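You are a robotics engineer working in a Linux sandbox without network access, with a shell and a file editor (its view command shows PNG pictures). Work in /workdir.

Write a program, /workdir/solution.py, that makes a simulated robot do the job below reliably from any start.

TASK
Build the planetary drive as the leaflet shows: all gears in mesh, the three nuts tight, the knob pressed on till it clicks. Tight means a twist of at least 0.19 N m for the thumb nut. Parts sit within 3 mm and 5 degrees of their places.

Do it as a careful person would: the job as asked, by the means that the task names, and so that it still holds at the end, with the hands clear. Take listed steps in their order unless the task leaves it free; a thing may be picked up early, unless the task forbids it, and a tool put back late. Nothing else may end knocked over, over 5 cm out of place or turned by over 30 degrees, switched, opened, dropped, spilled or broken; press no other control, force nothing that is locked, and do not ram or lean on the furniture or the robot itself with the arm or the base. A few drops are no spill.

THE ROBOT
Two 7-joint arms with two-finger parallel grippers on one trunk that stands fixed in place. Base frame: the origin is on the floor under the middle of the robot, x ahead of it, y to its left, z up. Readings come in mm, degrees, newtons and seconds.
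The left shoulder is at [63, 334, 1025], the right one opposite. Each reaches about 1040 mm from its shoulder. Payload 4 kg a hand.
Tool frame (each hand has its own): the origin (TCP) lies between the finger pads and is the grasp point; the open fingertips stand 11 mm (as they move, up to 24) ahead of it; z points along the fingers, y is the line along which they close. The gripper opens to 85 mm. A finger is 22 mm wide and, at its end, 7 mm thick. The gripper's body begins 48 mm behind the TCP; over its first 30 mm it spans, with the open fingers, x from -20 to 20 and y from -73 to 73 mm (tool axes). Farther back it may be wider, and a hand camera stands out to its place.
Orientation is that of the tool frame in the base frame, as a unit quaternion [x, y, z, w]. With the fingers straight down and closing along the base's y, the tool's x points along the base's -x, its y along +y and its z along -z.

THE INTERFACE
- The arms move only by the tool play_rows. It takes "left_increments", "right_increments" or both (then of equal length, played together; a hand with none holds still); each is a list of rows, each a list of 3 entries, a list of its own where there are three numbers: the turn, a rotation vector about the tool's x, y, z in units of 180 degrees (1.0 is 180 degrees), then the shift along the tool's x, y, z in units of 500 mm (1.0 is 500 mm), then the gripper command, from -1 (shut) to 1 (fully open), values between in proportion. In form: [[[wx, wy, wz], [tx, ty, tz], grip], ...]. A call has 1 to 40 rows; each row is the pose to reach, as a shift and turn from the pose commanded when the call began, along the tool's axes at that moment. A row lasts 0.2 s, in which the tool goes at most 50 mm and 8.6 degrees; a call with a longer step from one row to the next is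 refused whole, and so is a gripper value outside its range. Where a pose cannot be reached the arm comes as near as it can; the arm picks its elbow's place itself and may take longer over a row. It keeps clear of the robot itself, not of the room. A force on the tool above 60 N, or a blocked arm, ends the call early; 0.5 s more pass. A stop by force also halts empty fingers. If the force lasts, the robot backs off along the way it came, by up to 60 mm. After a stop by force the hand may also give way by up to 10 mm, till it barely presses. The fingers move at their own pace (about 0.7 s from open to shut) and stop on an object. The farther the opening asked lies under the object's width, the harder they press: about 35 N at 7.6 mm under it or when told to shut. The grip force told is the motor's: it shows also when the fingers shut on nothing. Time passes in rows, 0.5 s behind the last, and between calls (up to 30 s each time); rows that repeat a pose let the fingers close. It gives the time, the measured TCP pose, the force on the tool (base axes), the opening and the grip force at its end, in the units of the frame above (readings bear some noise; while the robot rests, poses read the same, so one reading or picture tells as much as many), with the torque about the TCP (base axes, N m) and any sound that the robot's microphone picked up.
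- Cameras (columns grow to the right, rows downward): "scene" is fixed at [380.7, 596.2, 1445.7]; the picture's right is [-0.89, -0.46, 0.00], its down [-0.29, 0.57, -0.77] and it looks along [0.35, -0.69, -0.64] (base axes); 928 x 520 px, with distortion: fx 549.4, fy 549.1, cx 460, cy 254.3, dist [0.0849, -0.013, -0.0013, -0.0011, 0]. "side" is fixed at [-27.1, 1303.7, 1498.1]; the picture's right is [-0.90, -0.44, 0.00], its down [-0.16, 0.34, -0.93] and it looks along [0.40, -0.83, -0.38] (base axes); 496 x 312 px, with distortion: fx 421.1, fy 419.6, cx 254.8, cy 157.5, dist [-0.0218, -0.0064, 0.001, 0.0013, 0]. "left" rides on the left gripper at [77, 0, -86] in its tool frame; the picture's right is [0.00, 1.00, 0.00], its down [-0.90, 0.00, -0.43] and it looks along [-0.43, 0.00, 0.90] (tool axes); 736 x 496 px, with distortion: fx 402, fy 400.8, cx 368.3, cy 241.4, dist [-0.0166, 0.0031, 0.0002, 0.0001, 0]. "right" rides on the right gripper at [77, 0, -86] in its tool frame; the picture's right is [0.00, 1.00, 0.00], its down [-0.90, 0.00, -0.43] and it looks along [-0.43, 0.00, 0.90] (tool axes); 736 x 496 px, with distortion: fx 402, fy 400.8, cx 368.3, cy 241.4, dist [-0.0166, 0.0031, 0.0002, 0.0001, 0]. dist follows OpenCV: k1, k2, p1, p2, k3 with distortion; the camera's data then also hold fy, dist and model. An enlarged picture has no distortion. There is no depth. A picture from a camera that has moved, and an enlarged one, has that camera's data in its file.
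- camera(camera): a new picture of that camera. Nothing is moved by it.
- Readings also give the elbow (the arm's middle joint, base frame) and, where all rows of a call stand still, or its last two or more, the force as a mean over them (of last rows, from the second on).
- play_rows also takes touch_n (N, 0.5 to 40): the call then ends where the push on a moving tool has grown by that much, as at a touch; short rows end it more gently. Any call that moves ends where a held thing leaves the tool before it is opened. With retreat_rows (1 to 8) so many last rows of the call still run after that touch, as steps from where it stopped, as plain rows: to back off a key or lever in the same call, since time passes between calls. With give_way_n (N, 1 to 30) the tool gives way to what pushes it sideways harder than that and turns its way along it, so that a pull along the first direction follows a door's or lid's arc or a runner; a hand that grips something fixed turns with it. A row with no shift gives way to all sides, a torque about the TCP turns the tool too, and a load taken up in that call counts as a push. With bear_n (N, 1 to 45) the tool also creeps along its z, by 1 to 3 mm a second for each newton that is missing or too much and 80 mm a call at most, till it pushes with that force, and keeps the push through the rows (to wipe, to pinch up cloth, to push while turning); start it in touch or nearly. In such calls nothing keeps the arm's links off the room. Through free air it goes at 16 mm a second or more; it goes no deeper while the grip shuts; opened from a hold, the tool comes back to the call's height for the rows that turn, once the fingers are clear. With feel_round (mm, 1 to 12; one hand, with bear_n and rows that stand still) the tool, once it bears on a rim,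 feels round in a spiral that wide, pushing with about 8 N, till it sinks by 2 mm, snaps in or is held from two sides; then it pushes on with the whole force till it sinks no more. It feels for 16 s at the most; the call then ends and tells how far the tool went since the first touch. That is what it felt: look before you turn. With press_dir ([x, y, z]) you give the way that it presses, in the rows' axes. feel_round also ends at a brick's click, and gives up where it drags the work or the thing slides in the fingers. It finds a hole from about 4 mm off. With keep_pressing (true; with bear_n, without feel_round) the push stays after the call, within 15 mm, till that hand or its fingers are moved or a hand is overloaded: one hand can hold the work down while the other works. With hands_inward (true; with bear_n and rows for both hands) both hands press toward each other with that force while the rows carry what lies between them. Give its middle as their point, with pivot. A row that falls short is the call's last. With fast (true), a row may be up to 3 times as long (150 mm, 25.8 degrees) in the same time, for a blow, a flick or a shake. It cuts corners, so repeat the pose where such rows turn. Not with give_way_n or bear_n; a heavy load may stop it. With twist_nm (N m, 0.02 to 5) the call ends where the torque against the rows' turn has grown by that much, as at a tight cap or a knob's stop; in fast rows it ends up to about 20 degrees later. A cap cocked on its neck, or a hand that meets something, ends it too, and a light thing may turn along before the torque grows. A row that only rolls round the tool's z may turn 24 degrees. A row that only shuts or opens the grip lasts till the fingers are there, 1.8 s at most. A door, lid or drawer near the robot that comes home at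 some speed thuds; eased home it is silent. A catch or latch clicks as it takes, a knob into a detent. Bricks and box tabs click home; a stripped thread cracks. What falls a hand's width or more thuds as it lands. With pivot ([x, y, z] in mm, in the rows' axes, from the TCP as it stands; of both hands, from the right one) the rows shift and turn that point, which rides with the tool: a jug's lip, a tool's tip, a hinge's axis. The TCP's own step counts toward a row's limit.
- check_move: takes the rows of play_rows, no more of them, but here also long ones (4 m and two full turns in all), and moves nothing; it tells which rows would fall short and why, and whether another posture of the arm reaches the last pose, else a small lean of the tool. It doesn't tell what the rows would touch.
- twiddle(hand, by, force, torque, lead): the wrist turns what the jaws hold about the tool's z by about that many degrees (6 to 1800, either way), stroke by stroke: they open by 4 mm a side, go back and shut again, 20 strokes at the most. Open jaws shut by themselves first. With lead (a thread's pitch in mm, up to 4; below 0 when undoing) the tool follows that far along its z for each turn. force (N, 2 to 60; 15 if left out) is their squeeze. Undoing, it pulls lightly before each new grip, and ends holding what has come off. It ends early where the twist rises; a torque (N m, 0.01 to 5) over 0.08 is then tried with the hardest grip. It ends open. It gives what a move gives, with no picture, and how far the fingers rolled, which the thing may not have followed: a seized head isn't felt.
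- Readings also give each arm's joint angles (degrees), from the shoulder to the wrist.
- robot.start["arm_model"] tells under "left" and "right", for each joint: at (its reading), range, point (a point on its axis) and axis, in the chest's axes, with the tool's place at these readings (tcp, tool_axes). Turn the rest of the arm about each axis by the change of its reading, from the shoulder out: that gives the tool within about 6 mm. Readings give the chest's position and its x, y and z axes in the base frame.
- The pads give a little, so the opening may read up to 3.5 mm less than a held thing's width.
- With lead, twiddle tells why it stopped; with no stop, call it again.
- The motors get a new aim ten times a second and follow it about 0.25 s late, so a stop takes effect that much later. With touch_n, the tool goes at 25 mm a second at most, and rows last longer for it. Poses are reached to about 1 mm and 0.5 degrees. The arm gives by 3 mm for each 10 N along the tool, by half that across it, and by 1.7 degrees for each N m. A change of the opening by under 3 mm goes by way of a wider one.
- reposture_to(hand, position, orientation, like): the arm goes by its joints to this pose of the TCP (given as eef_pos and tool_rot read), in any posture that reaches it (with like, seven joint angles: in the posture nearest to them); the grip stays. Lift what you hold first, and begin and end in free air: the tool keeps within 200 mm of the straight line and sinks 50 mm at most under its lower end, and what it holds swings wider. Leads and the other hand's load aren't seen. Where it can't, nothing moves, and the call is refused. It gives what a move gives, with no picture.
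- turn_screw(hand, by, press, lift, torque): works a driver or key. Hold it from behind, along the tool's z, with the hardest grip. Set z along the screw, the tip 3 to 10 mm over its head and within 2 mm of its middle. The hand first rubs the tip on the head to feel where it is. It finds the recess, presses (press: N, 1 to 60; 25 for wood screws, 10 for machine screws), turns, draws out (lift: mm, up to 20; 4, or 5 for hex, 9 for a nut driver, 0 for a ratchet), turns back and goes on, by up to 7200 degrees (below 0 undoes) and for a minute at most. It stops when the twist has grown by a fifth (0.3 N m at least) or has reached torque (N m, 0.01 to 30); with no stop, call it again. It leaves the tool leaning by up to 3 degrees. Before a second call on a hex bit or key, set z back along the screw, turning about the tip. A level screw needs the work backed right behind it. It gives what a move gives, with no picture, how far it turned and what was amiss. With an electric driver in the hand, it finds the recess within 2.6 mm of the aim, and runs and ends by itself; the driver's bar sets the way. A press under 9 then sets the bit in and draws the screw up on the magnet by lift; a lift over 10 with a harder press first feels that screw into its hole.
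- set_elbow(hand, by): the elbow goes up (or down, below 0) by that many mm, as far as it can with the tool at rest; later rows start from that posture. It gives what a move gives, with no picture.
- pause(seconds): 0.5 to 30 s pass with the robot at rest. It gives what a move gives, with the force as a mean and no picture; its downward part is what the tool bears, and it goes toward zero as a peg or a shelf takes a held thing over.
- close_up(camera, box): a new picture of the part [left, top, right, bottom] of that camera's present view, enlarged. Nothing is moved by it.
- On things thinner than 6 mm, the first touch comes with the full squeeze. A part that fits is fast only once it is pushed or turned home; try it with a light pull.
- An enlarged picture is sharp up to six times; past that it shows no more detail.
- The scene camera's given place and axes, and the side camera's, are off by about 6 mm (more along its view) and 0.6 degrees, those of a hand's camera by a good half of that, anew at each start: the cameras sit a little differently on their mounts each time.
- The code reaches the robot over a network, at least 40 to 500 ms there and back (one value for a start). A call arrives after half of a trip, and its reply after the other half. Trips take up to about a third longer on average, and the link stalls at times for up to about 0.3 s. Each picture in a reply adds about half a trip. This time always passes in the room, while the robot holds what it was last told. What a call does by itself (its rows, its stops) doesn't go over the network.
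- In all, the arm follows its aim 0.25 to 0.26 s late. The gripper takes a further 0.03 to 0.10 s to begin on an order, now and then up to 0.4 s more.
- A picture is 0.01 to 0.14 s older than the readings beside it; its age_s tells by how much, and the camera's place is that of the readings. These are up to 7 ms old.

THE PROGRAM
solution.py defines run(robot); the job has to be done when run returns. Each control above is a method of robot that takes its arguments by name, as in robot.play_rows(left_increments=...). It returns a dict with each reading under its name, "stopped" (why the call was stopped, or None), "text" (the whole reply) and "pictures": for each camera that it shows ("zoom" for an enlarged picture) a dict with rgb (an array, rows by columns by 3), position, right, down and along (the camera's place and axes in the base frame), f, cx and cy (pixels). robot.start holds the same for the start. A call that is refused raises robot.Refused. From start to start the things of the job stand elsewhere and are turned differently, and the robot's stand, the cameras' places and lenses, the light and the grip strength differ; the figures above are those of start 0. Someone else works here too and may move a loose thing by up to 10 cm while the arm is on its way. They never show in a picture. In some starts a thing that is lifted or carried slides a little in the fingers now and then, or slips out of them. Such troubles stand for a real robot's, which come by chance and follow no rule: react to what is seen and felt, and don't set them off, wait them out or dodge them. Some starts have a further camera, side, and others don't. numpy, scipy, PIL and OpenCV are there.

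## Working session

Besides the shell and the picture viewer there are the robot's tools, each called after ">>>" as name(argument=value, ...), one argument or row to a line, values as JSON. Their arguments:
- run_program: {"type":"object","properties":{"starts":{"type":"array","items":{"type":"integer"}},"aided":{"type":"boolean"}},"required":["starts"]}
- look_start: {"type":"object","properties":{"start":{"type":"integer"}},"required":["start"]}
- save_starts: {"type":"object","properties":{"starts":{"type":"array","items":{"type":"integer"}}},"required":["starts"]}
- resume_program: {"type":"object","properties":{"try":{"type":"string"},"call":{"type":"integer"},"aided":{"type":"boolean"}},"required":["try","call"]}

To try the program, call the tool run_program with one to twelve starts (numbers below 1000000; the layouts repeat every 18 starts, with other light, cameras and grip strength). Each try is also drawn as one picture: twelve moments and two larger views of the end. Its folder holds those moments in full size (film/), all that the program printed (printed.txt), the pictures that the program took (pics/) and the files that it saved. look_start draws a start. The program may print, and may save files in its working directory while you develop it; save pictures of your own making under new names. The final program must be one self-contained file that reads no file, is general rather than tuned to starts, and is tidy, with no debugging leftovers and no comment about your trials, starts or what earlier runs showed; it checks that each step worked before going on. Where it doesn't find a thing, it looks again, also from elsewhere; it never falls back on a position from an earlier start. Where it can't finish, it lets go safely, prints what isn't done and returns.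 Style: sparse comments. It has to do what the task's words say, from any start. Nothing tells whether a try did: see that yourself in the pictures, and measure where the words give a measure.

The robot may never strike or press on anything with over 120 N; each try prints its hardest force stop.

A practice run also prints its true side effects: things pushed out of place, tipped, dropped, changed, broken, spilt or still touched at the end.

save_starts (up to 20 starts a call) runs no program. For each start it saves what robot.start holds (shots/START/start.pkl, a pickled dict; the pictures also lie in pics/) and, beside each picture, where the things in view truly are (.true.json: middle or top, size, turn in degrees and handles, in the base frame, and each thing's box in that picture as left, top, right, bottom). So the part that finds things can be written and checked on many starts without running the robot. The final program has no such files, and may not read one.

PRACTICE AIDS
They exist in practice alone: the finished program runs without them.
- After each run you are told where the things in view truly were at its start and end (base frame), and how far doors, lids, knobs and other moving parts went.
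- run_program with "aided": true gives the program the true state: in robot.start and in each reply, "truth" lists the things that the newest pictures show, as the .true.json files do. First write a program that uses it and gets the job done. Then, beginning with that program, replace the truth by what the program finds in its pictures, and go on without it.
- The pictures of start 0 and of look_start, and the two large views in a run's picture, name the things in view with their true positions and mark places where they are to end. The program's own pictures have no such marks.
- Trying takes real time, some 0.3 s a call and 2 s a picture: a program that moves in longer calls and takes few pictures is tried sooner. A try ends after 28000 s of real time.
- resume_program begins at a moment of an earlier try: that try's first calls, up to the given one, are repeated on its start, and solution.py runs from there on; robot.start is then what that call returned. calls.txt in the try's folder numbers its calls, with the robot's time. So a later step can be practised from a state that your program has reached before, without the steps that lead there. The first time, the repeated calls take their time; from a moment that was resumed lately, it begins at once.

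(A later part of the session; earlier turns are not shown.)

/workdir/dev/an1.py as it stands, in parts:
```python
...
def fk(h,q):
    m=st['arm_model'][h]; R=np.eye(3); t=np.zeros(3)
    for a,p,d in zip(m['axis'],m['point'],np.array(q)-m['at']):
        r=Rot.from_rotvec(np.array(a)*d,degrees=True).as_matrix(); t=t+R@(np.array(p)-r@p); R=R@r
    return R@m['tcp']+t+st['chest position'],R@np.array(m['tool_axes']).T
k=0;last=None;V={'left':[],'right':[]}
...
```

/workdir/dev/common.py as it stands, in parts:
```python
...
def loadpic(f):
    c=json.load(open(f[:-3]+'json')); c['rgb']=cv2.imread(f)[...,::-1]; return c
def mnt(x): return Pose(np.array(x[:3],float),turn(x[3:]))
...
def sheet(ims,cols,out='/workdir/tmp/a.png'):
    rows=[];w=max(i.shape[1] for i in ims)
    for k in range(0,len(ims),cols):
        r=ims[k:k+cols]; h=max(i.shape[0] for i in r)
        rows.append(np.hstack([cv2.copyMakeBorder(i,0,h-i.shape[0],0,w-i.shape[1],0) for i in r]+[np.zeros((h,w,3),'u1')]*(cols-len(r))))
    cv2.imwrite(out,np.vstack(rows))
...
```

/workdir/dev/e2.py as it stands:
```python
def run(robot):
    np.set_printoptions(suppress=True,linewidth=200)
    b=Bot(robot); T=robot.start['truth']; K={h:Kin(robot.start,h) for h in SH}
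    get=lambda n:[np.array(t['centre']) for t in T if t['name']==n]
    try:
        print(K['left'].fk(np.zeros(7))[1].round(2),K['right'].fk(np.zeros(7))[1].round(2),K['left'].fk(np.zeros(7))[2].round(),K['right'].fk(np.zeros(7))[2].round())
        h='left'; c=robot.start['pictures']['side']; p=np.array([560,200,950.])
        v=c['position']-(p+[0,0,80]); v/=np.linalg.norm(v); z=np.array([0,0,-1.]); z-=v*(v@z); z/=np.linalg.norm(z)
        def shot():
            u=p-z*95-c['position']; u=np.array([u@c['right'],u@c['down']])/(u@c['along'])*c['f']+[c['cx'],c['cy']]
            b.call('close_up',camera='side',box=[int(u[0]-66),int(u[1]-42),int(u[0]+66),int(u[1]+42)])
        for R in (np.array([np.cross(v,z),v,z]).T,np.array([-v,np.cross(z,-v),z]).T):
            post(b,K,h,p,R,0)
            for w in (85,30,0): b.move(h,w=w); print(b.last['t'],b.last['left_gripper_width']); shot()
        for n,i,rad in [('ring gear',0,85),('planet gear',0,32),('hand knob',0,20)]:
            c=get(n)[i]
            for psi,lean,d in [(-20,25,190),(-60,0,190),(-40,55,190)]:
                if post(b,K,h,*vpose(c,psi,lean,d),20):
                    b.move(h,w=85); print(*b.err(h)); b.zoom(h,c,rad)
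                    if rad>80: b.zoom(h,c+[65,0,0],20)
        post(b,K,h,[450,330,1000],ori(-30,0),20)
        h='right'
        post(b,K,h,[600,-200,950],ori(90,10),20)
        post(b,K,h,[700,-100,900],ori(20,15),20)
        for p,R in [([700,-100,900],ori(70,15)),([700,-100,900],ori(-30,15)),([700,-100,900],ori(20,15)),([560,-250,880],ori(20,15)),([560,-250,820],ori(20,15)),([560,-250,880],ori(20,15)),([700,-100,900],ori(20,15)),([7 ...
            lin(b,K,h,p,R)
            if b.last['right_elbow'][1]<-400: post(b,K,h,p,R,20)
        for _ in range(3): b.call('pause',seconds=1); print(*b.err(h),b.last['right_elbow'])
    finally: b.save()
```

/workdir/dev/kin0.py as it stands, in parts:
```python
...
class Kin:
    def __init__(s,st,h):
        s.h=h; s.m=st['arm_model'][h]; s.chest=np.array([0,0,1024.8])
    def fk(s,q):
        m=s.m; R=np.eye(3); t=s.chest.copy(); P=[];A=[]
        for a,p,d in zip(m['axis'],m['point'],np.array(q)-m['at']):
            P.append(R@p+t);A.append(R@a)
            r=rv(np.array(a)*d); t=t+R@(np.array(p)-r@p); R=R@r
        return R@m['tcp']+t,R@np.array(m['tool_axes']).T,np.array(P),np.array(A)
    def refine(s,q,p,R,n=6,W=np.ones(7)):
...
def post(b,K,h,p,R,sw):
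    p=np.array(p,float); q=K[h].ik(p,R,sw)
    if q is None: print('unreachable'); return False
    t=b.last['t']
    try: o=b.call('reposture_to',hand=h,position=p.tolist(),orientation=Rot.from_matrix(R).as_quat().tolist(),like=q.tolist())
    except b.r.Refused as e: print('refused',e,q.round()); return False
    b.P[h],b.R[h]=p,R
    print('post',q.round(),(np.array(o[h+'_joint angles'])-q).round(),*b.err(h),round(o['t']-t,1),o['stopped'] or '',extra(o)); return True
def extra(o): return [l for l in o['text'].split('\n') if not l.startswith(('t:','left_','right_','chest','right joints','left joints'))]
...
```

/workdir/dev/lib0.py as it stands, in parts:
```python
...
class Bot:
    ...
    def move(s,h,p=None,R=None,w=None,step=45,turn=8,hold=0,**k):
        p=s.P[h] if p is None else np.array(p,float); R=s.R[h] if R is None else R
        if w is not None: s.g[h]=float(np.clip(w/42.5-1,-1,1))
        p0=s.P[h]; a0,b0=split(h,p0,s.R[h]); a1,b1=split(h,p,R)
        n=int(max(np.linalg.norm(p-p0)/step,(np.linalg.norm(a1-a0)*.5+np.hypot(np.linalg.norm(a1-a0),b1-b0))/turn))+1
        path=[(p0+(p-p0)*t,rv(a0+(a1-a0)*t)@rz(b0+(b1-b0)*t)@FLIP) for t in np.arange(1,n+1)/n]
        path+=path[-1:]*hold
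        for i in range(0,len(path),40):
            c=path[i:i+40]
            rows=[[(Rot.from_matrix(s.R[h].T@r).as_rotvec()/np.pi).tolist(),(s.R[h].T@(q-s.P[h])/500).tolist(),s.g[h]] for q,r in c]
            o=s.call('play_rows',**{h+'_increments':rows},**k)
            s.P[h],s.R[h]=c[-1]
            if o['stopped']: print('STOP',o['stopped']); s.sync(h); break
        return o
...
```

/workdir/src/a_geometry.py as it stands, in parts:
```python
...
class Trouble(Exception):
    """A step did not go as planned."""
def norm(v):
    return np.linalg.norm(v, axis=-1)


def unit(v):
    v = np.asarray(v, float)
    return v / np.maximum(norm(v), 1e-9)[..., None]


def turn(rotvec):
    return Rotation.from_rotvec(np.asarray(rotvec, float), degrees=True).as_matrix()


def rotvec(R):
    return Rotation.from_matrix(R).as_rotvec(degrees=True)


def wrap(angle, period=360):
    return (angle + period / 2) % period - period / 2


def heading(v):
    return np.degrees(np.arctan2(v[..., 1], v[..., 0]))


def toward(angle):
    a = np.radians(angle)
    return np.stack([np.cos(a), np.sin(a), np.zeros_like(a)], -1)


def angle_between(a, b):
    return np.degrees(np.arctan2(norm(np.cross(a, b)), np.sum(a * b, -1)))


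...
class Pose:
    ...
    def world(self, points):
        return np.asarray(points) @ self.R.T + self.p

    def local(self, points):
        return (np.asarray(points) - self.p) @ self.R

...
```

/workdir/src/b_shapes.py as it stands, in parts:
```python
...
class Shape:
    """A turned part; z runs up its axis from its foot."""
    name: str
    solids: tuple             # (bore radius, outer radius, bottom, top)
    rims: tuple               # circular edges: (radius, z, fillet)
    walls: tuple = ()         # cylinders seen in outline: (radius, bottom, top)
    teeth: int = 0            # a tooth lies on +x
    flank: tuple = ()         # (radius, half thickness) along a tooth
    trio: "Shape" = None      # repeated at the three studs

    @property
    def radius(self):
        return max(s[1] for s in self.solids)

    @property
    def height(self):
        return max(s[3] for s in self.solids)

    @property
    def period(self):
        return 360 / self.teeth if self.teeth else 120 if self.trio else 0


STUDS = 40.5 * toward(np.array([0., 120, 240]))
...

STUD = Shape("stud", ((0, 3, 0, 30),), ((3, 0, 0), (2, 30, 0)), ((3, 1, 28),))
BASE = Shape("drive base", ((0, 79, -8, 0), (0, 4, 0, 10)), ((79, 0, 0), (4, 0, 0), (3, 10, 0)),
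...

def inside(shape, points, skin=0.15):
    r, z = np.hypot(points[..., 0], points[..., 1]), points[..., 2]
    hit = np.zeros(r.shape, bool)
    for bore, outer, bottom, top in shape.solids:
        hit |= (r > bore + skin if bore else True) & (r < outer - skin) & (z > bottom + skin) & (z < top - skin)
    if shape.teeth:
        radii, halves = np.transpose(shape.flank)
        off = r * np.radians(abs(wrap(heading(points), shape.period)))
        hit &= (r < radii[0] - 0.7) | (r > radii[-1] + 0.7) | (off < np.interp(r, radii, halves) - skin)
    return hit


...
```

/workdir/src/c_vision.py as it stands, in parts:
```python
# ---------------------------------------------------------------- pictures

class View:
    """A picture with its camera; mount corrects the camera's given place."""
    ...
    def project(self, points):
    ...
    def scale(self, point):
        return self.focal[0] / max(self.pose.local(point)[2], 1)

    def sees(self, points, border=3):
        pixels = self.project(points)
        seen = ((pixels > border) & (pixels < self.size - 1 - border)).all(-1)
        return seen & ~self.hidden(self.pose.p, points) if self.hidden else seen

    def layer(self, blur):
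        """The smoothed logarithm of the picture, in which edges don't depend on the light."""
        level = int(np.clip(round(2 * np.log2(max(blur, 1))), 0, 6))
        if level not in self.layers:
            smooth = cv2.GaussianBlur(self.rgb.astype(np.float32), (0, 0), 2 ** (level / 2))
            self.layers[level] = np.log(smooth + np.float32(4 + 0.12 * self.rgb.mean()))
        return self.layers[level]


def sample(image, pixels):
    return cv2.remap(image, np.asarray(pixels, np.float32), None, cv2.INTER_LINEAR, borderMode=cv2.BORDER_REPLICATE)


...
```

View /workdir/tmp/a.png

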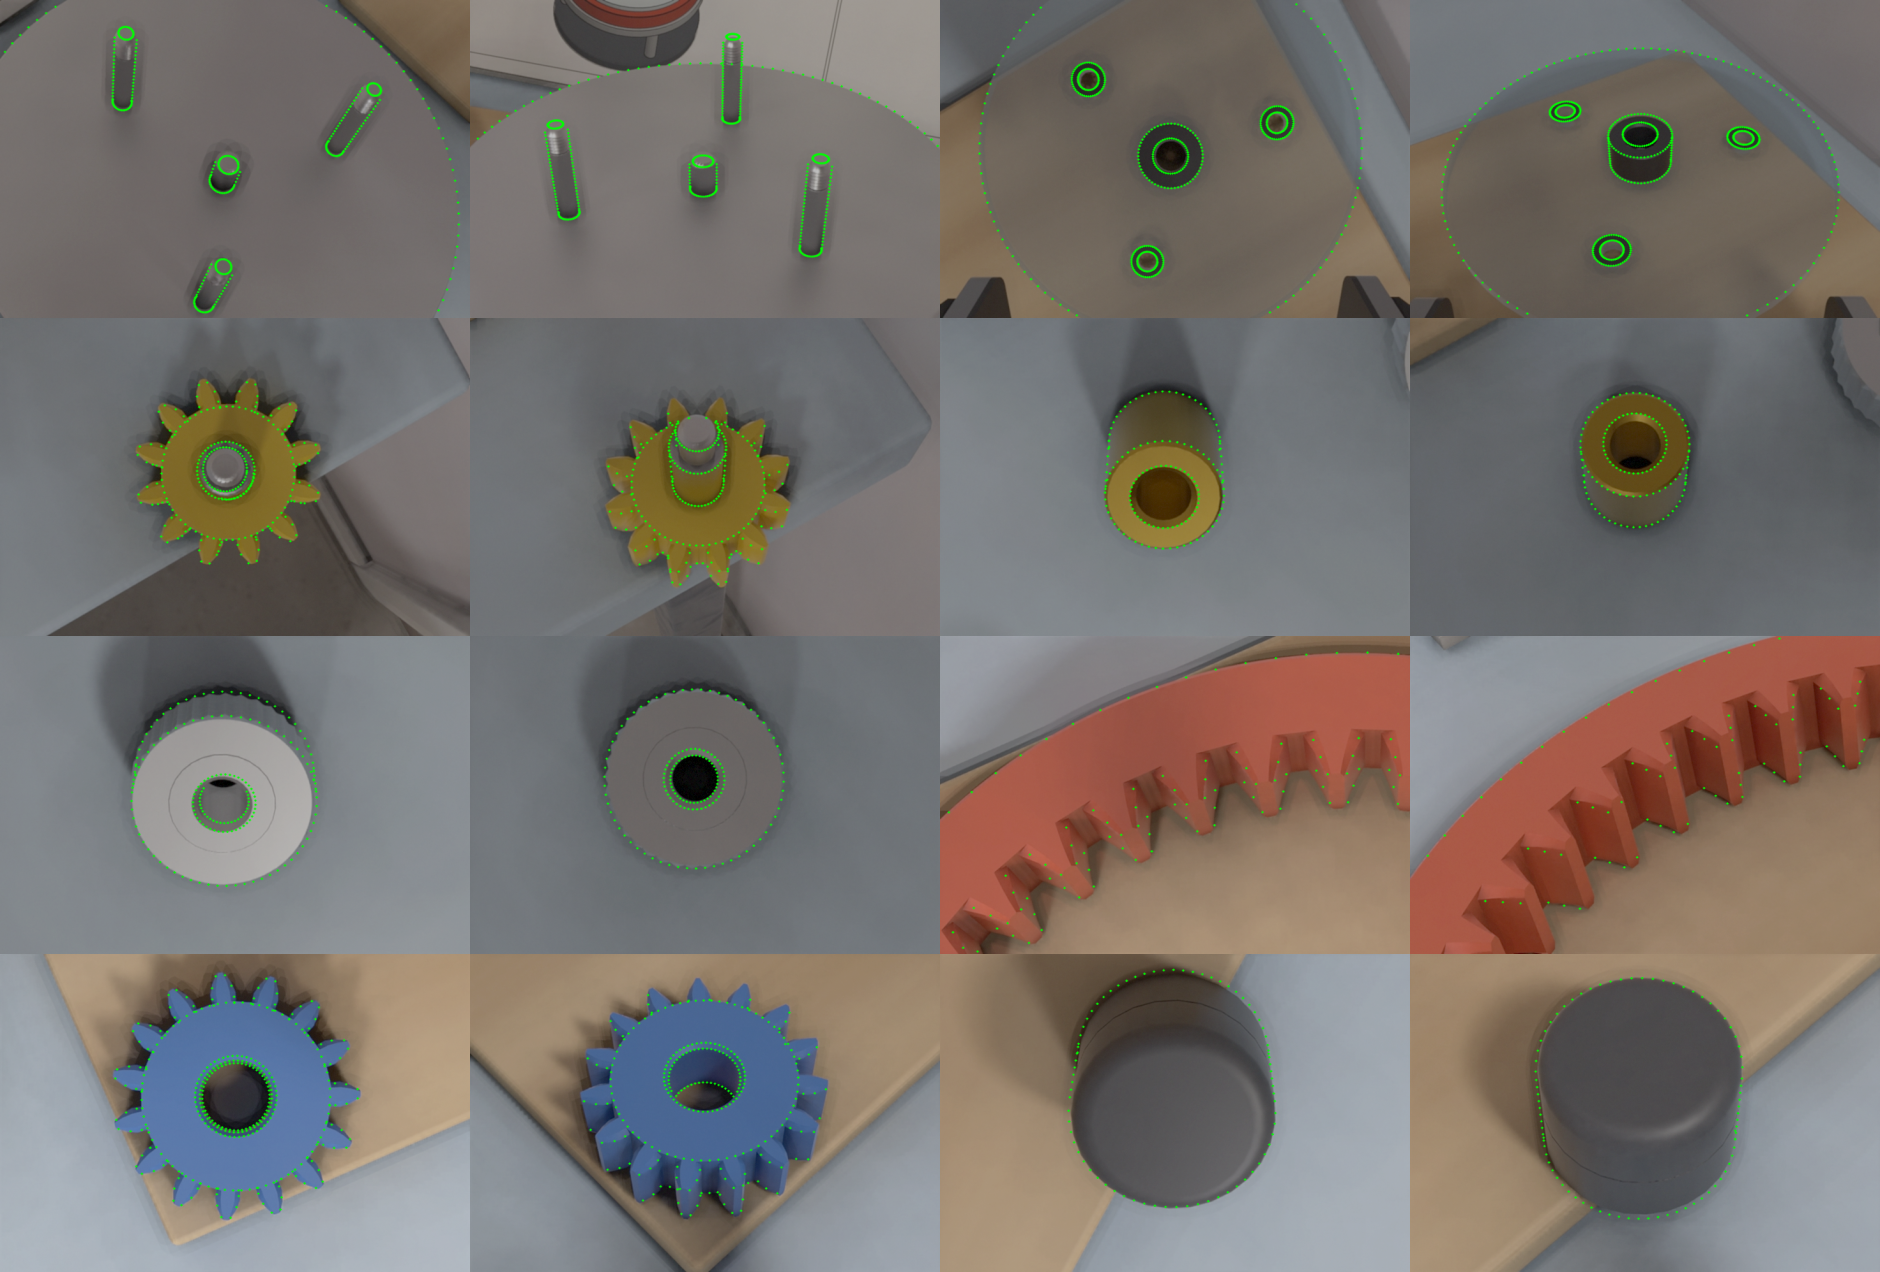

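```bash
cd /workdir; cat > dev/an4.py <<'E'
exec(open('/workdir/dev/common.py').read())
G=[];O=[];RR=[]
for run in ('003','004'):
    run=f'runs/{run}_start0'; log=json.load(open(run+'/log.json')); files=[f for f in sorted(glob.glob(run+'/pics/*.png')) if '000_' not in f]; k=0
    for e in log:
        if e['name'] in('camera','close_up'):
            v=View(loadpic(files[k]));k+=1
            for h in('left','right'):
                T=Pose(np.array(last[h+'_eef_pos']),Rotation.from_quat(last[h+'_tool_rot']).as_matrix())
                if norm(T.p-v.pose.p)<130: G.append(-T.R[2]);O.append(T.local(v.pose.p));RR.append(T.R.T@v.pose.R)
        else: last=e
G=np.array(G);O=np.array(O); Rm=Rotation.from_matrix(RR).mean().as_matrix(); print(Rm.round(4).tolist(),np.array([rotvec(r@Rm.T) for r in RR]).std(0))
for i in range(3):
    A=np.c_[np.ones(len(G)),G[:,i]]; x=np.linalg.lstsq(A,O[:,i])[0]; print(x,(O[:,i]-A@x).std())
MR=mnt([0.55,0.35,-5.0,-0.13,0.15,0.13])
xs,ys=np.meshgrid(np.arange(1150,450,-1.5),np.arange(700,-650,-1.5),indexing='ij'); P=np.dstack([xs,ys,np.full(xs.shape,741.)]); ims=[]
for v in (View(loadpic('shots/0/pics/000_scene.png')),View(loadpic('shots/0/pics/000_right.png'),MR),View(loadpic('runs/003_start0/pics/007_right.png'),MR),View(loadpic('runs/003_start0/pics/041_zoom.png'),MR)):
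    o=sample(v.rgb,v.project(P))*v.sees(P)[...,None]; o=(255*(o[...,::-1]/255)**.6).astype('u1').copy()
    for x in range(500,1150,100):
        for y in range(-600,700,100): cv2.circle(o,(int((700-y)/1.5),int((1150-x)/1.5)),2,(0,255,255) if y else (0,0,255),-1)
    ims.append(o)
sheet(ims,2)
E
python3 dev/an4.py
```

```text
[[0.0, -0.9021, -0.4316], [1.0, 0.0, -0.0], [0.0, -0.4316, 0.9021]] [0.08 0.05 0.06]
[76.66 -1.17] 0.18311547305793707
[ 0.09 -0.48] 0.2772600952241249
[-86.03  -1.44] 0.41514516312951694
```

View /workdir/tmp/a.png

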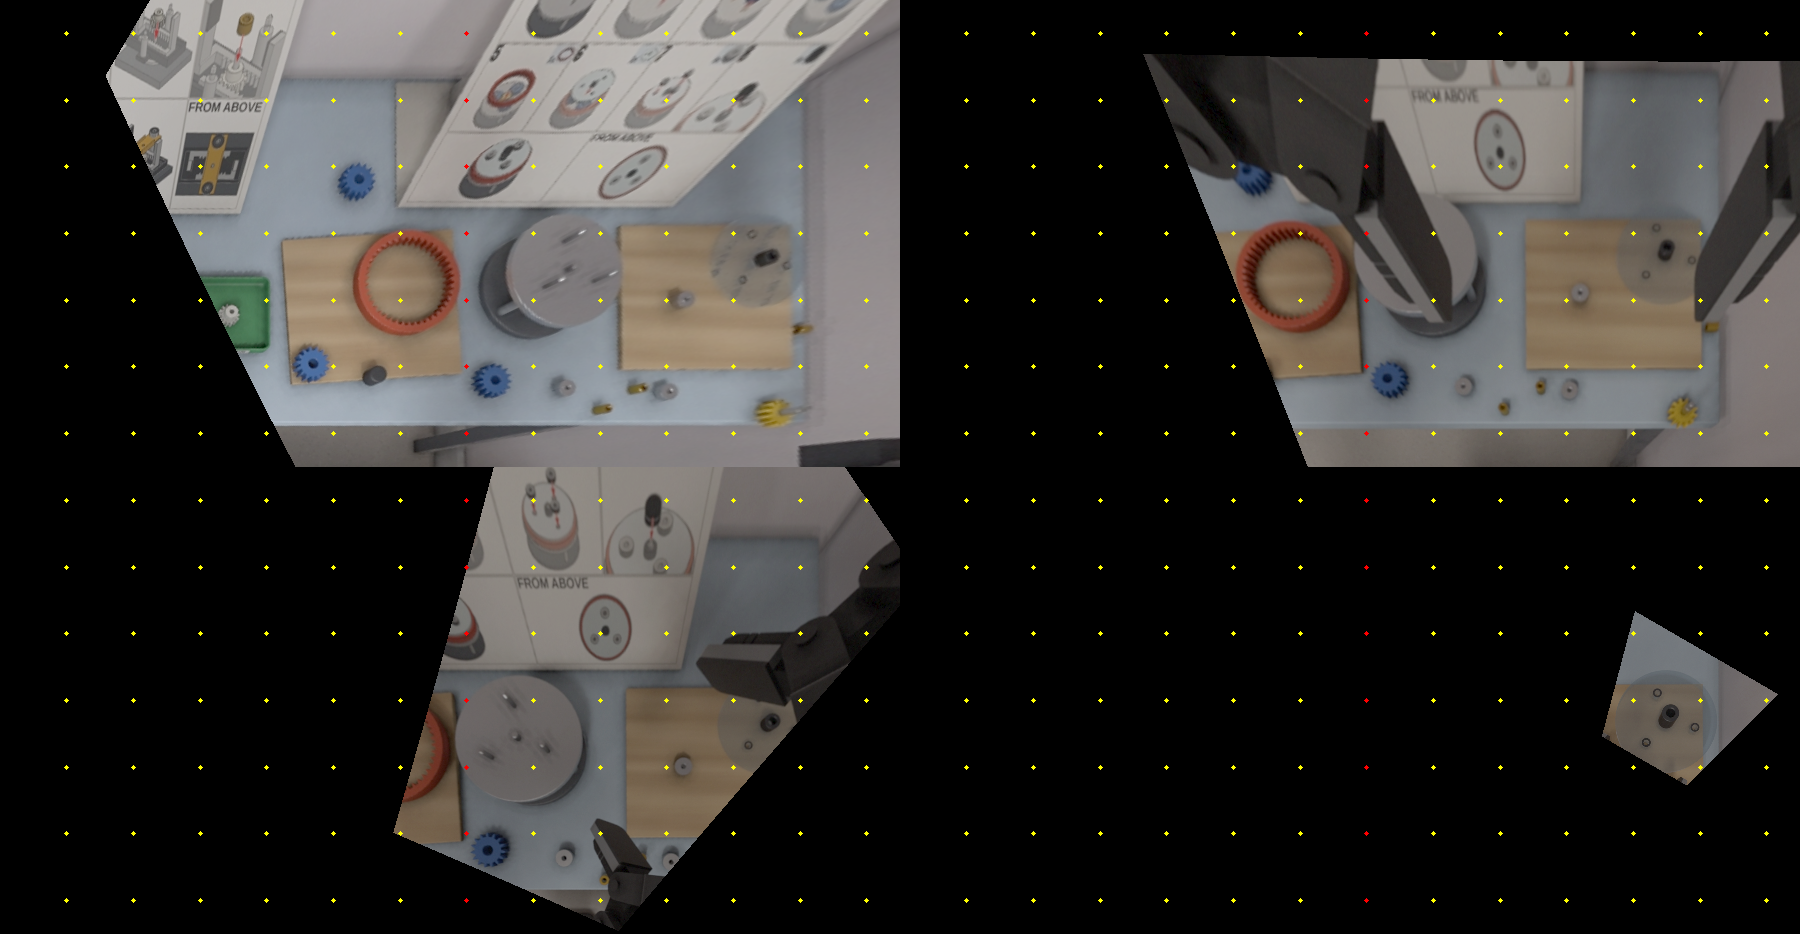

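```bash
cd /workdir; python3 - <<'E'
import re
s=open('src/b_shapes.py').read()
a=s.index('STUD = Shape'); b=s.index('def inside')
s=s[:a]+'''STUD = Shape("stud", ((0, 3, 0, 30),), ((2.9, 0, 0), (2, 29.7, 0)), ((2.9, 1, 28),))
BASE = Shape("drive base", ((0, 79, -57, 0), (0, 4, 0, 11)), ((79, 0, 0), (3.9, 0, 0), (3.8, 10.3, 0)),
             ((3.9, 1, 9),), trio=STUD)
BUSH = Shape("brass bush", ((3.3, 7, 0, 16),),
             ((6.95, 0.3, 0), (6.95, 15.7, 0), (4, 0, 0), (4, 16, 0)), ((6.9, 1, 15),),
             bands=((7, 0, 16),), reversible=True)
PLANET = Shape("planet gear", ((7.2, 25.2, 0, 15),),
               ((7.2, 0.8, 0), (7.2, 14.2, 0), (8, 0, 0), (8, 15, 0), (18.85, 0, 0), (18.85, 15, 0)),
               teeth=15, flank=((19.3, 2.55), (21.3, 2.5), (23, 1.85), (25, 0.7)),
               bands=((25, 0, 15),), reversible=True)
SUN = Shape("sun gear", ((0, 20.7, 0, 15), (0, 5.2, 15, 34.5), (0, 3.8, 34.5, 43)),
            ((14.4, 0, 0), (14.4, 15, 0), (5.15, 15, 0), (5.2, 34.2, 0), (3.75, 42.4, 0)),
            ((5.2, 17, 33.5), (3.75, 35.5, 42)),
            teeth=12, flank=((14.8, 2.3), (17, 2.4), (18.5, 1.9), (20.5, 0.8)), bands=((5.2, 16, 34), (20.5, 0, 15)))
RING = Shape("ring gear", ((60.3, 75.6, 0, 15),), ((75.6, 0.3, 0), (75.6, 14.7, 0)),
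             teeth=42, flank=((60.6, 1.1), (66.2, 3.9)), bands=((7.6, 0, 15),), reversible=True)
EYE = Shape("eye", (), ((3.9, 4.5, 0), (6, 4.5, 0)))
COVER = Shape("gear cover", ((11, 70, 0, 4.3), (5.8, 10.8, 0, 16.5)),
              ((70, 4.3, 0), (10.8, 4.8, 0), (10.8, 16.1, 0), (5.8, 16.5, 0)), ((10.8, 5.5, 15.5),),
              trio=EYE, bands=((10.8, 4.3, 16.5),))
NUT = Shape("thumb nut", ((3.2, 7.3, 0, 5), (3.2, 12.2, 5, 14)),
            ((7.3, 0, 0), (4, 0, 0), (12.25, 5, 0), (12.2, 14, 0), (4, 14, 0), (3.2, 13.3, 0)),
            ((7.3, 0.5, 4.5), (12.25, 5.5, 13.5)), bands=((12.3, 5, 14),))
KNOB = Shape("hand knob", ((4.2, 12.8, 0, 8), (0, 12.8, 8, 17), (0, 11, 17, 20)),
             ((12.85, 0.3, 0), (4.8, 0, 0), (9.85, 17, 3)), ((12.8, 1, 17),), bands=((12.9, 0, 17),))


'''+s[b:]
s=s.replace('''    trio: "Shape" = None      # repeated at the three studs
''','''    trio: "Shape" = None      # repeated at the three studs
    bands: tuple = ()         # where to grip, the first one for mounting: (half width, bottom, top)
    reversible: bool = False  # either face may be up
''')
open('src/b_shapes.py','w').write(s)
E
cat > src/d_room.py <<'E'
# ---------------------------------------------------------------- obstacles

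def signed(*gaps):
    """Distance to a solid, from the gaps to its faces."""
    return np.sqrt(sum(np.maximum(g, 0) ** 2 for g in gaps)) + np.minimum(np.maximum.reduce(gaps), 0)


@dataclass(eq=False)
class Box:
    pose: Pose
    low: tuple
    high: tuple

    def distance(self, points):
        local = self.pose.local(points)
        return signed(*np.moveaxis(np.maximum(self.low - local, local - self.high), -1, 0))


@dataclass(eq=False)
class Balls:
    centres: np.ndarray
    radii: np.ndarray

    def distance(self, points):
        return np.minimum.reduce([norm(points - c) - r for c, r in zip(self.centres, self.radii)])


@dataclass(eq=False)
class Part:
    shape: Shape
    pose: Pose
    mounted: bool = False

    @property
    def middle(self):
        return self.pose.at(self.shape.height / 2)

    def distance(self, points):
        local = self.pose.local(points)
        pieces = [(local, self.shape)] + [(local - stud, self.shape.trio) for stud in STUDS if self.shape.trio]
        gaps = []
        for p, shape in pieces:
            r, z = np.hypot(p[..., 0], p[..., 1]), p[..., 2]
            for bore, outer, bottom, top in shape.solids:
                gaps.append(signed(np.maximum(bore - r, r - outer) if bore > 20 else r - outer,
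                                   np.maximum(bottom - z, z - top)))
        return np.minimum.reduce(gaps)


def clearance(obstacles, centres, radii=0):
    """The least gap between the obstacles and the balls along the last but one axis of centres."""
    gaps = np.full(centres.shape[:-2], 100.)
    flat = centres.reshape(-1, 3)
    middle = (flat.min(0) + flat.max(0)) / 2
    spread = norm(flat - middle).max() + np.max(radii)
    for obstacle in obstacles:
        if obstacle.distance(middle) < spread + 100:
            gaps = np.minimum(gaps, (obstacle.distance(centres) - radii).min(-1))
    return gaps


def fingertip(opening):
    """How far the fingertips stand ahead of the TCP."""
    return np.sqrt(57.15 ** 2 - (opening / 2 - 5.6) ** 2) - 32.8


def hand_balls(opening):
    """Rows of (x, y, z, radius) that cover the hand in the tool frame, with more margin far from the tips."""
    y, tip = opening / 2, fingertip(opening)
    half = [(x, y + dy, tip - 0.3, 0.3) for x in (-10.7, 0, 10.7) for dy in (0.3, 6.7)]
    half += [(x, y + 3.5, tip - dz, 3.7) for x in (-7.5, 0, 7.5) for dz in (3.7, 11, 19, 28)]
    half += [(0, y + 7, tip - dz, 7.5) for dz in (12, 22, 32)]
    half += [(x, y + dy, tip - dz, 11) for x in (-7, 7) for dy, dz in ((8, 44), (23, 50))]
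    half += [(0, 42 + y / 2, -45 - y / 3, 19), (0, 56 + y / 5, -64 - y / 3, 19), (0, 16, -68, 27)]
    half += [(-42, 7, -93, 19), (-42, 7, -108, 19), (81, 12, -98, 23), (62, 32, -151, 22), (62, 11, -151, 22)]
    whole = [(0, 0, -115, 46), (0, 0, -160, 46), (0, 0, -210, 48), (0, 0, -260, 56), (0, 0, -310, 64)]
    return np.array(half + [(x, -y, z, r) for x, y, z, r in half] + whole)


def part_balls(shape, pose):
    """Rows of (x, y, z, radius) along the rims of a part."""
    rims = [r * toward(np.linspace(0, 360, int(6 + r / 2), endpoint=False)) + z * Z
            for _, r, bottom, top in shape.solids for z in (bottom, top)]
    return np.pad(pose.world(np.vstack(rims)), ((0, 0), (0, 1)))


def behind_fingers(tool, opening):
    """A test of which points the fingers hide from an eye."""
    y, tip = opening / 2, fingertip(opening)
    blocks = [((-12.5, y - 0.5, tip - 40), (12.5, y + 14, tip + 2)), ((-22, y - 2, -100), (22, y + 36, tip - 35)),
              ((-22, y + 10, -100), (22, 80, tip - 55)), ((-22, -1, -100), (22, 45, -46))]

    def hidden(eye, points):
        hit = np.zeros(np.shape(points)[:-1], bool)
        for mirror in ([1, 1, 1], [1, -1, 1]):
            start = tool.local(eye) * mirror
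            pace = 1 / (tool.local(points) * mirror - start + 1e-9)
            for low, high in blocks:
                a, b = (low - start) * pace, (high - start) * pace
                enter, leave = np.minimum(a, b).max(-1), np.maximum(a, b).min(-1)
                hit |= (enter < leave) & (enter < 1) & (leave > 0)
        return hit
    return hidden


E
cat > src/e_arm.py <<'E'
# ---------------------------------------------------------------- an arm

LENS = Pose(np.array([76.8, 0, -86]), turn(-25.57 * Y) @ turn(90 * Z))
UPPER_ARM, FOREARM, HAND = 421, 314.4, 309.5
SWIVELS = np.array([-50., -30, -12, 5, 20, 35, 52, 70])
ROW_SHIFT, ROW_TURN = 40, 7.5


def stance(bearing, lean):
    """Tool axes with the camera's side at bearing and the fingers leant from straight down toward that side."""
    bearing, lean = np.broadcast_arrays(bearing, lean)
    return turn(bearing[..., None] * Z) @ turn(-lean[..., None] * Y) @ turn(180 * X)


def line(start, end, shift=ROW_SHIFT, spin=ROW_TURN):
    """Evenly spaced poses from start (left out) to end."""
    way = rotvec(end.R @ start.R.T)
    n = int(max(norm(end.p - start.p) / shift, norm(way) / spin)) + 1
    return [Pose(start.p + t * (end.p - start.p), turn(t * way) @ start.R) for t in np.arange(1, n + 1) / n]


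def through(poses, **pace):
    return [pose for a, b in zip(poses, poses[1:]) for pose in line(a, b, **pace)]


def spread(balls, p, R):
    """The balls' centres for a stack of tool poses."""
    return p[:, None] + balls[:, :3] @ R.transpose(0, 2, 1)


class Arm:
    def __init__(self, robot, side, room):
        self.robot, self.side, self.room = robot, side, room
        model = robot.start["arm_model"][side]
        chest = Pose(np.array(robot.start["chest position"]), np.array(robot.start["chest axes"]).T)
        self.rest, self.limits = np.array(model["at"]), np.array(model["range"]).T
        self.points, self.axes = chest.world(model["point"]), unit(model["axis"]) @ chest.R.T
        self.tool = chest @ Pose(np.array(model["tcp"]), np.array(model["tool_axes"]).T)
        self.shoulder = np.r_[self.points[0, :2], self.points[1, 2]]
        self.upright, _, axes = self.chain(np.zeros(7))
        self.signs = np.sign(axes.sum(1))
        self.other = self.load = self.hold = None
        self.mount, self.offsets, self.opening = Pose(np.zeros(3)), [], 85
        self.read(robot.start)
        self.first_view = self.develop(robot.start["pictures"][side])

    # ------------ kinematics

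    def chain(self, q):
        """The tool's pose and the joints' points and axes at joint angles q."""
        frame, points, axes = Pose(np.zeros(3)), [], []
        for point, axis, R in zip(self.points, self.axes, turn(self.axes * (q - self.rest)[:, None])):
            points.append(frame.world(point))
            axes.append(frame.R @ axis)
            frame = frame @ Pose(point - R @ point, R)
        return frame @ self.tool, np.array(points), np.array(axes)

    def solve(self, q, goal):
        """The joint angles for goal that the least motion from q leads to, or None."""
        for _ in range(8):
            tool, points, axes = self.chain(q)
            error = np.r_[(goal.p - tool.p) / 1000, np.radians(rotvec(goal.R @ tool.R.T))]
            if norm(error) < 5e-4:
                return q if (q > self.limits[0] + 4).all() and (q < self.limits[1] - 3).all() else None
            J = np.c_[np.cross(axes, tool.p - points) / 1000, axes].T
            q = q + np.degrees(J.T @ np.linalg.solve(J @ J.T + 1e-5 * np.eye(6), error))
        return None

    def follow(self, q, path):
        """The joint angles along a path of rows, or None where the arm could not follow it."""
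        track = [q]
        for pose in path:
            q = self.solve(q, pose)
            if q is None or abs(q - track[-1]).max() > 20:
                return None
            track.append(q)
        return track

    def strain(self, q):
        """How near a posture is to a joint's end or a singularity."""
        spare = np.minimum(q - self.limits[0], self.limits[1] - q)
        return ((np.maximum(1 - spare / [30, 20, 30, 22, 40, 15, 40], 0) ** 2).sum(-1) * 4
                + np.maximum(1 - abs(q[..., 5]) / 28, 0) ** 2 * 5 + np.maximum(1 - abs(q[..., 1]) / 15, 0) * 2
                + np.where(spare.min(-1) < 6, np.inf, 0))

    def postures(self, p, R):
        """Rough joint angles for a stack of tool poses and each place of the elbow, and what each costs."""
        wrist = (p - HAND * R[:, :, 2])[:, None]
        span, along = norm(wrist - self.shoulder)[..., None], unit(wrist - self.shoulder)
        out = np.clip((UPPER_ARM ** 2 - FOREARM ** 2 + span ** 2) / (2 * span), 0, UPPER_ARM)
        up = unit(Z - along * along[..., 2:])
        swivel = np.radians(SWIVELS)[:, None]
        elbow = self.shoulder + out * along + np.sqrt(UPPER_ARM ** 2 - out ** 2) * (
            up * np.cos(swivel) + np.cross(up, along) * np.sin(swivel))
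        frame, q = np.tile(np.eye(3), elbow.shape[:2] + (1, 1)), []
        for link in (elbow - self.shoulder, wrist - elbow, R[:, None, :, 2], (R @ self.upright.R[0])[:, None]):
            v = (link[..., None, :] @ frame)[..., 0, :]
            q += [heading(v), angle_between(v, Z)]
            bend = Rotation.from_euler("ZY", np.stack(q[-2:], -1).reshape(-1, 2), degrees=True)
            frame = frame @ bend.as_matrix().reshape(frame.shape)
        q = np.stack(q[:7], -1) * self.signs
        q = np.concatenate([q, wrap(q * [1, 1, 1, 1, 1, -1, 1] + [0, 0, 0, 0, 180, 0, 180])], 1)
        gap = clearance(self.room.fixtures, np.stack([elbow, (elbow + wrist) / 2], 2), np.array([70, 55]))
        cost = np.where(gap < 15, np.inf, np.maximum(1 - gap / 70, 0)) + ((SWIVELS - 18) / 55) ** 2
        return q, self.strain(q) + np.c_[cost, cost + 1]

    def effort(self, p, R, opening, obstacles, margin):
        """What each of a stack of tool poses costs; infinite where it is out of reach or in something."""
        cost = self.postures(p, R)[1].min(1)
        able = np.isfinite(cost)
        if able.any():
            balls = hand_balls(opening)
            gap = clearance(obstacles, spread(balls, p[able], R[able]), balls[:, 3])
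            cost[able] += np.where(gap < margin, np.inf, np.exp((margin - gap) / (1 + margin)))
        return cost

    def links(self, points):
        """Balls that cover the upper arm and forearm."""
        shoulder, elbow, wrist = points[[1, 3, 5]]
        centres = np.vstack([np.linspace(shoulder, elbow, 6)[2:], np.linspace(elbow, wrist, 5)[1:]])
        return Balls(centres, np.array([58, 58, 62, 70, 60, 54, 54, 60]))

    def body(self):
        limb = self.links(self.chain(self.q)[1])
        hand = self.tcp.world([[0, 0, -230], [15, 0, -130], [0, 0, -35]])
        return Balls(np.vstack([limb.centres, hand]), np.r_[limb.radii, 55, 85, 75] + 25)

    def obstacles(self, *ignored):
        parts = [part for part in self.room.parts if part is not self.load and part not in ignored]
        return self.room.fixtures + parts + [self.other.body()]

    def gaps(self, track, obstacles, opening=None, loaded=True):
        """The arm's clearance at each posture of a track."""
        balls = hand_balls(opening or self.width)
        if self.load and loaded:
            balls = np.vstack([balls, part_balls(self.load.shape, self.hold)])
        tools, joints, _ = zip(*map(self.chain, track))
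        limbs = [self.links(points) for points in joints]
        hands = np.array([tool.world(balls[:, :3]) for tool in tools])
        return np.minimum(clearance(obstacles, hands, balls[:, 3]),
                          clearance(obstacles, np.array([limb.centres for limb in limbs]), limbs[0].radii))

    # ------------ readings and pictures

    def read(self, reply):
        self.reply = reply
        self.reading = np.array(reply[self.side + "_eef_pos"])
        offset = np.mean(self.offsets, 0) if self.offsets else 0
        self.tcp = Pose(self.reading + offset, Rotation.from_quat(reply[self.side + "_tool_rot"]).as_matrix())
        self.q = np.array(reply[self.side + "_joint angles"])
        self.width = reply[self.side + "_gripper_width"]
        self.force = np.array(reply.get(self.side + "_mean force") or reply[self.side + "_wrist_force"])
        self.moment = np.array(reply[self.side + "_moment"])
        return reply

    def develop(self, picture):
        """Makes a view of a hand picture; its camera's place tells the tool's pose best."""
        view = View(picture, self.mount)
        self.tcp = view.given @ LENS.inv()
        self.offsets.append(self.tcp.p - self.reading)
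        view.hidden = behind_fingers(self.tcp, self.width)
        return view

    def picture(self):
        return self.develop(self.robot.camera(camera=self.side)["pictures"][self.side])

    def close_up(self, point, radius):
        lens = self.first_view
        point = lens.pose.world((self.tcp @ LENS @ self.mount).local(point))
        reply = self.robot.close_up(camera=self.side, box=lens.box(point, radius))
        return self.develop(reply["pictures"]["zoom"])

    # ------------ motion

    def play(self, path, start=None, openings=None, **options):
        """Plays poses as rows, reckoned from start: the pose that the arm was last told."""
        start = start or self.tcp
        openings = [self.opening] * len(path) if openings is None else list(openings)
        for i in range(0, len(path), 40):
            steps = [start.inv() @ pose for pose in path[i:i + 40]]
            rows = [[(rotvec(step.R) / 180).tolist(), (step.p / 500).tolist(), float(np.clip(w / 42.5 - 1, -1, 1))]
                    for step, w in zip(steps, openings[i:])]
            self.read(self.robot.play_rows(**{self.side + "_increments": rows}, **options))
            start, self.opening = start @ steps[-1], openings[i + len(rows) - 1]
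            if self.reply["stopped"] or "out of reach" in self.reply["text"]:
                return False
        return True

    def move(self, *poses, opening=None, **pace):
        """Goes straight through the poses in free air and lets the arm settle."""
        self.opening = self.opening if opening is None else opening
        path = through([self.tcp, *poses], **pace)
        if not self.play(path + path[-1:]):
            raise Trouble(f"the {self.side} arm was stopped: {self.reply['stopped'] or 'out of reach'}")

    def grip(self, *openings):
        self.play([self.tcp] * len(openings), openings=openings)

    def reposture(self, q):
        goal = self.chain(q)[0]
        self.read(self.robot.reposture_to(hand=self.side, position=(goal.p - np.mean(self.offsets, 0)).tolist(),
                                          orientation=Rotation.from_matrix(goal.R).as_quat().tolist(),
                                          like=q.tolist()))
        if self.reply["stopped"]:
            raise Trouble(f"the {self.side} arm was stopped: {self.reply['stopped']}")

    def routes(self, goal, onward):
        """Ways to goal that keep clear and leave a posture fit for the onward poses: (poses, posture, poses)."""
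        obstacles = self.obstacles()
        sequel = through([goal, *onward])

        def clear(track, margin):
            if track is None:
                return False
            gaps = self.gaps(track, obstacles)
            ramp = 2. * np.arange(len(gaps))
            return (gaps >= np.minimum(margin, np.minimum(gaps[0] + ramp, gaps[-1] + ramp[::-1]) - 4)).all()

        def fit_for_sequel(q):
            track = self.follow(q, sequel)
            limbs = [self.links(self.chain(q)[1]) for q in track or ()]
            return bool(limbs) and all(clearance(obstacles, limb.centres, limb.radii) > 8 for limb in limbs)

        rough, costs = (a[0] for a in self.postures(goal.p[None], goal.R[None]))
        top = max(self.tcp.p[2], goal.p[2])
        detours = [[]] + [[pose + (top + rise - pose.p[2]) * Z for pose in (self.tcp, goal)]
                          for rise in (0, 25, 60, 120)]
        for detour in detours:
            track = self.follow(self.q, through([self.tcp, *detour, goal], shift=15, spin=5))
            if track and self.strain(track[-1]) < costs.min() + 1.5 and clear(track, 12) and fit_for_sequel(track[-1]):
                yield [*detour, goal], None, []
        costs = costs + abs(rough - self.q).max(1) / 150
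        ends = [self.solve(rough[i], goal) for i in np.argsort(costs)[:8] if np.isfinite(costs[i])]
        ends = [q for q in ends if q is not None and fit_for_sequel(q)]
        detours += [[pose + (top + rise - pose.p[2]) * Z + back * unit((self.room.open_air - pose.p) * [1, 1, 0])
                     for pose in (self.tcp, goal)] for rise, back in ((60, 70), (120, 150))]
        for end, detour in product(ends, detours):
            out = self.follow(self.q, through([self.tcp, *detour[:1]], shift=15))
            back = self.follow(end, through([goal, *detour[1:]], shift=15))
            if out and back:
                middle = np.linspace(out[-1], back[-1], int(abs(back[-1] - out[-1]).max() / 2) + 2)
                if clear(out + list(middle) + back[::-1], 20):
                    yield detour[:1], back[-1], [goal] * len(detour[1:])

    def go(self, goal, onward=(), **pace):
        """Travels to goal round the obstacles. False if no way is found."""
        for before, posture, after in self.routes(goal, onward):
            if before:
                self.move(*before, **pace)
            if posture is not None:
                try:
                    self.reposture(posture)
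                except self.robot.Refused:
                    continue
            if after:
                self.move(*after, **pace)
            return True
        return False

    def viewpoints(self, point, distances, sideways=(-24, -12, 0, 12, 24)):
        """Tool poses from which the camera sees point, with their costs and the camera's places."""
        turns, leans, across, distance = np.array(list(product(
            range(-180, 180, 30), (-15, 0, 12, 25, 38, 50), sideways, distances)), float).T
        R = stance(heading(point - self.shoulder) + turns, leans)
        sight = unit(np.c_[np.tan(np.radians(across)), np.full(len(R), -0.12), np.ones(len(R))]) @ LENS.R.T
        eyes = point - distance[:, None] * (R @ sight[..., None])[..., 0]
        p = eyes - R @ LENS.p
        obstacles = self.obstacles()
        cost = self.effort(p, R, 85, obstacles, 15)
        q, costs = self.postures(p, R)
        able = np.isfinite(cost)
        cost[able] += (costs + abs(q - self.q).max(-1) / 60).min(1)[able] - costs.min(1)[able]
        lines = point + unit(eyes - point)[:, None] * np.arange(40, 160, 12)[:, None]
        blocked = clearance([o for o in obstacles if o.distance(point) > 5], lines) < 10
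        return p, R, cost + 5 * blocked + (distance / distances[0] - 1) * 2, eyes

    def go_to_best(self, p, R, cost, why):
        for i in np.argsort(cost)[:12]:
            if np.isfinite(cost[i]) and self.go(Pose(p[i], R[i])):
                return
        raise Trouble(f"the {self.side} arm finds no way to {why}")

    def look(self, point, radius, earlier=(), slant=20):
        """A close view of point, from another side than the earlier views."""
        near = max(175, 2.4 * radius)
        p, R, cost, eyes = self.viewpoints(point, (near, 1.3 * near, 1.7 * near))
        cost += ((angle_between(eyes - point, Z) - slant) / 18) ** 2
        for view in earlier:
            cost += (np.maximum(42 - angle_between(eyes - point, view.pose.p - point), 0) / 8) ** 2
        self.go_to_best(p, R, cost, "a viewpoint")
        return self.close_up(point, radius)

    def calibrate(self, point):
        """Finds how the camera sits on its mount, from views of point with the hand turned many ways."""
        views, used = [], []
        for _ in range(9):
            p, R, cost, eyes = self.viewpoints(point, (300, 380), sideways=(-15, 0, 15))
            cost = cost / 2 + (np.maximum(angle_between(eyes - point, Z) - 30, 0) / 12) ** 2
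            for other in used:
                cost += 4 * np.exp(-(norm(rotvec(R @ other.T)) / 50) ** 2)
                cost += 2 * np.exp(-(angle_between(R[:, :, 2], other[:, 2]) / 25) ** 2)
            self.go_to_best(p, R, cost, "a viewpoint")
            views.append(self.picture())
            used.append(self.tcp.R)
            if len(views) >= 6:
                self.mount, doubt, cloud = solve_mount(views)
                if doubt < 0.25:
                    break
        for view in views + [self.first_view]:
            view.pose = view.given @ self.mount
        return views, cloud

    def park(self):
        """Draws the hand back beside its shoulder, out of the other arm's way."""
        bearings, reach, turns = np.array(list(product(range(-60, 150, 15), (330, 400), range(-180, 180, 30))), float).T
        p = self.shoulder + reach[:, None] * toward(bearings) + (self.room.level + 270 - self.shoulder[2]) * Z
        R = stance(bearings + turns, 0)
        outward = self.room.bench.R[:, 1] * (1 if self.side == "left" else -1)
        cost = self.effort(p, R, 85, self.obstacles(), 25) + norm(rotvec(R @ self.tcp.R.T)) / 120
        self.go_to_best(p, R, cost + abs((p - self.shoulder) @ outward - 170) / 60, "its resting place")


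E
python3 - <<'E'
s=open('/workdir/src/c_vision.py').read()
s=s.replace('''    def layer(self''','''    def box(self, point, radius):
        """The part of the picture to enlarge for a ball of that radius."""
        slant = norm(point - self.pose.p) / max(self.pose.local(point)[2], 1)
        half = self.size / 2 * np.clip(2 * radius * self.scale(point) * slant ** 0.5 / self.size[1], 1 / 6, 0.98)
        middle = np.clip(self.project(point), half, self.size - half)
        return [int(v) for v in np.r_[middle - half, middle + half].round()]

    def layer(self''')
s+='''def meet(a, rays_a, b, rays_b):
    """Where rays from eyes a and b come nearest: the points, and the misses as angles (radians)."""
    normal = np.cross(rays_a, rays_b)
    square = np.maximum(np.sum(normal ** 2, -1), 1e-9)
    far_a, far_b = (np.sum(np.cross(b - a, rays) * normal, -1) / square for rays in (rays_b, rays_a))
    points = (a + rays_a * far_a[..., None] + b + rays_b * far_b[..., None]) / 2
    return points, normal @ (b - a) / np.sqrt(square) / np.maximum(np.hypot(far_a, far_b), 100)


def solve_mount(views):
    """The camera's true seat, from features that the views share; how unsure it is; the features' places."""
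    sift, features = cv2.SIFT_create(1500, contrastThreshold=0.02, enable_precise_upscale=True), []
    for view in views:
        grey = cv2.cvtColor(view.rgb, cv2.COLOR_RGB2GRAY)
        keys, marks = sift.detectAndCompute(cv2.convertScaleAbs(grey, alpha=200 / np.percentile(grey, 95)), None)
        if len(keys) > 20:
            rays = view.rays([key.pt for key in keys])
            seen = view.sees(view.pose.p + 300 * rays)
            features.append((view.given, rays[seen] @ view.pose.R, marks[seen]))

    def crossing(x, a, rays_a, b, rays_b):
        a, b = (given @ Pose(x[:3], turn(x[3:])) for given in (a, b))
        return meet(a.p, rays_a @ a.R.T, b.p, rays_b @ b.R.T)

    pairs = []
    for (a, rays_a, marks_a), (b, rays_b, marks_b) in combinations(features, 2):
        matches = [(m.queryIdx, m.trainIdx) for m, n in cv2.BFMatcher().knnMatch(marks_a, marks_b, 2)
                   if m.distance < 0.7 * n.distance]
        if len(matches) > 10 and norm(a.p - b.p) > 30:
            i, j = np.transpose(matches)
            sound = abs(crossing(np.zeros(6), a, rays_a[i], b, rays_b[j])[1]) < 0.04
            pairs.append((a, rays_a[i[sound]], b, rays_b[j[sound]]))
    if not pairs:
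        raise Trouble("a hand camera shows nothing to calibrate on")
    result = least_squares(lambda x: np.concatenate([crossing(x, *pair)[1] * 1000 for pair in pairs] + [x / 20]),
                           np.zeros(6), loss="cauchy", f_scale=0.8)
    doubt = np.sqrt(np.diag(np.linalg.pinv(result.jac.T @ result.jac))[:3].max()) * 0.7
    points, misses = (np.concatenate(column) for column in zip(*(crossing(result.x, *pair) for pair in pairs)))
    return Pose(result.x[:3], turn(result.x[3:])), doubt, points[abs(misses) < 0.001]


'''
open('/workdir/src/c_vision.py','w').write(s)
E
cat > dev/an5.py <<'E'
exec(open('/workdir/dev/common.py').read())
ims=[]
xs,ys=np.meshgrid(np.arange(1300,-100,-5.),np.arange(1300,-800,-5.),indexing='ij'); P=np.dstack([xs,ys,np.full(xs.shape,741.)])
for s in (1,2,4,6,8,9,10,12,13,14,15,17):
    d=pickle.load(open(f'shots/{s}/start.pkl','rb')); v=View(d['pictures']['scene'])
    L=np.log(cv2.GaussianBlur(v.rgb.astype('f4'),(0,0),1.5)+3)
    c=L-L.mean(2,keepdims=True); ims.append(cv2.resize(np.clip(128+500*c[...,::-1],0,255).astype('u1'),None,fx=.5,fy=.5))
sheet(ims,4)
E
python3 dev/an5.py
```

```text
(no output)
```

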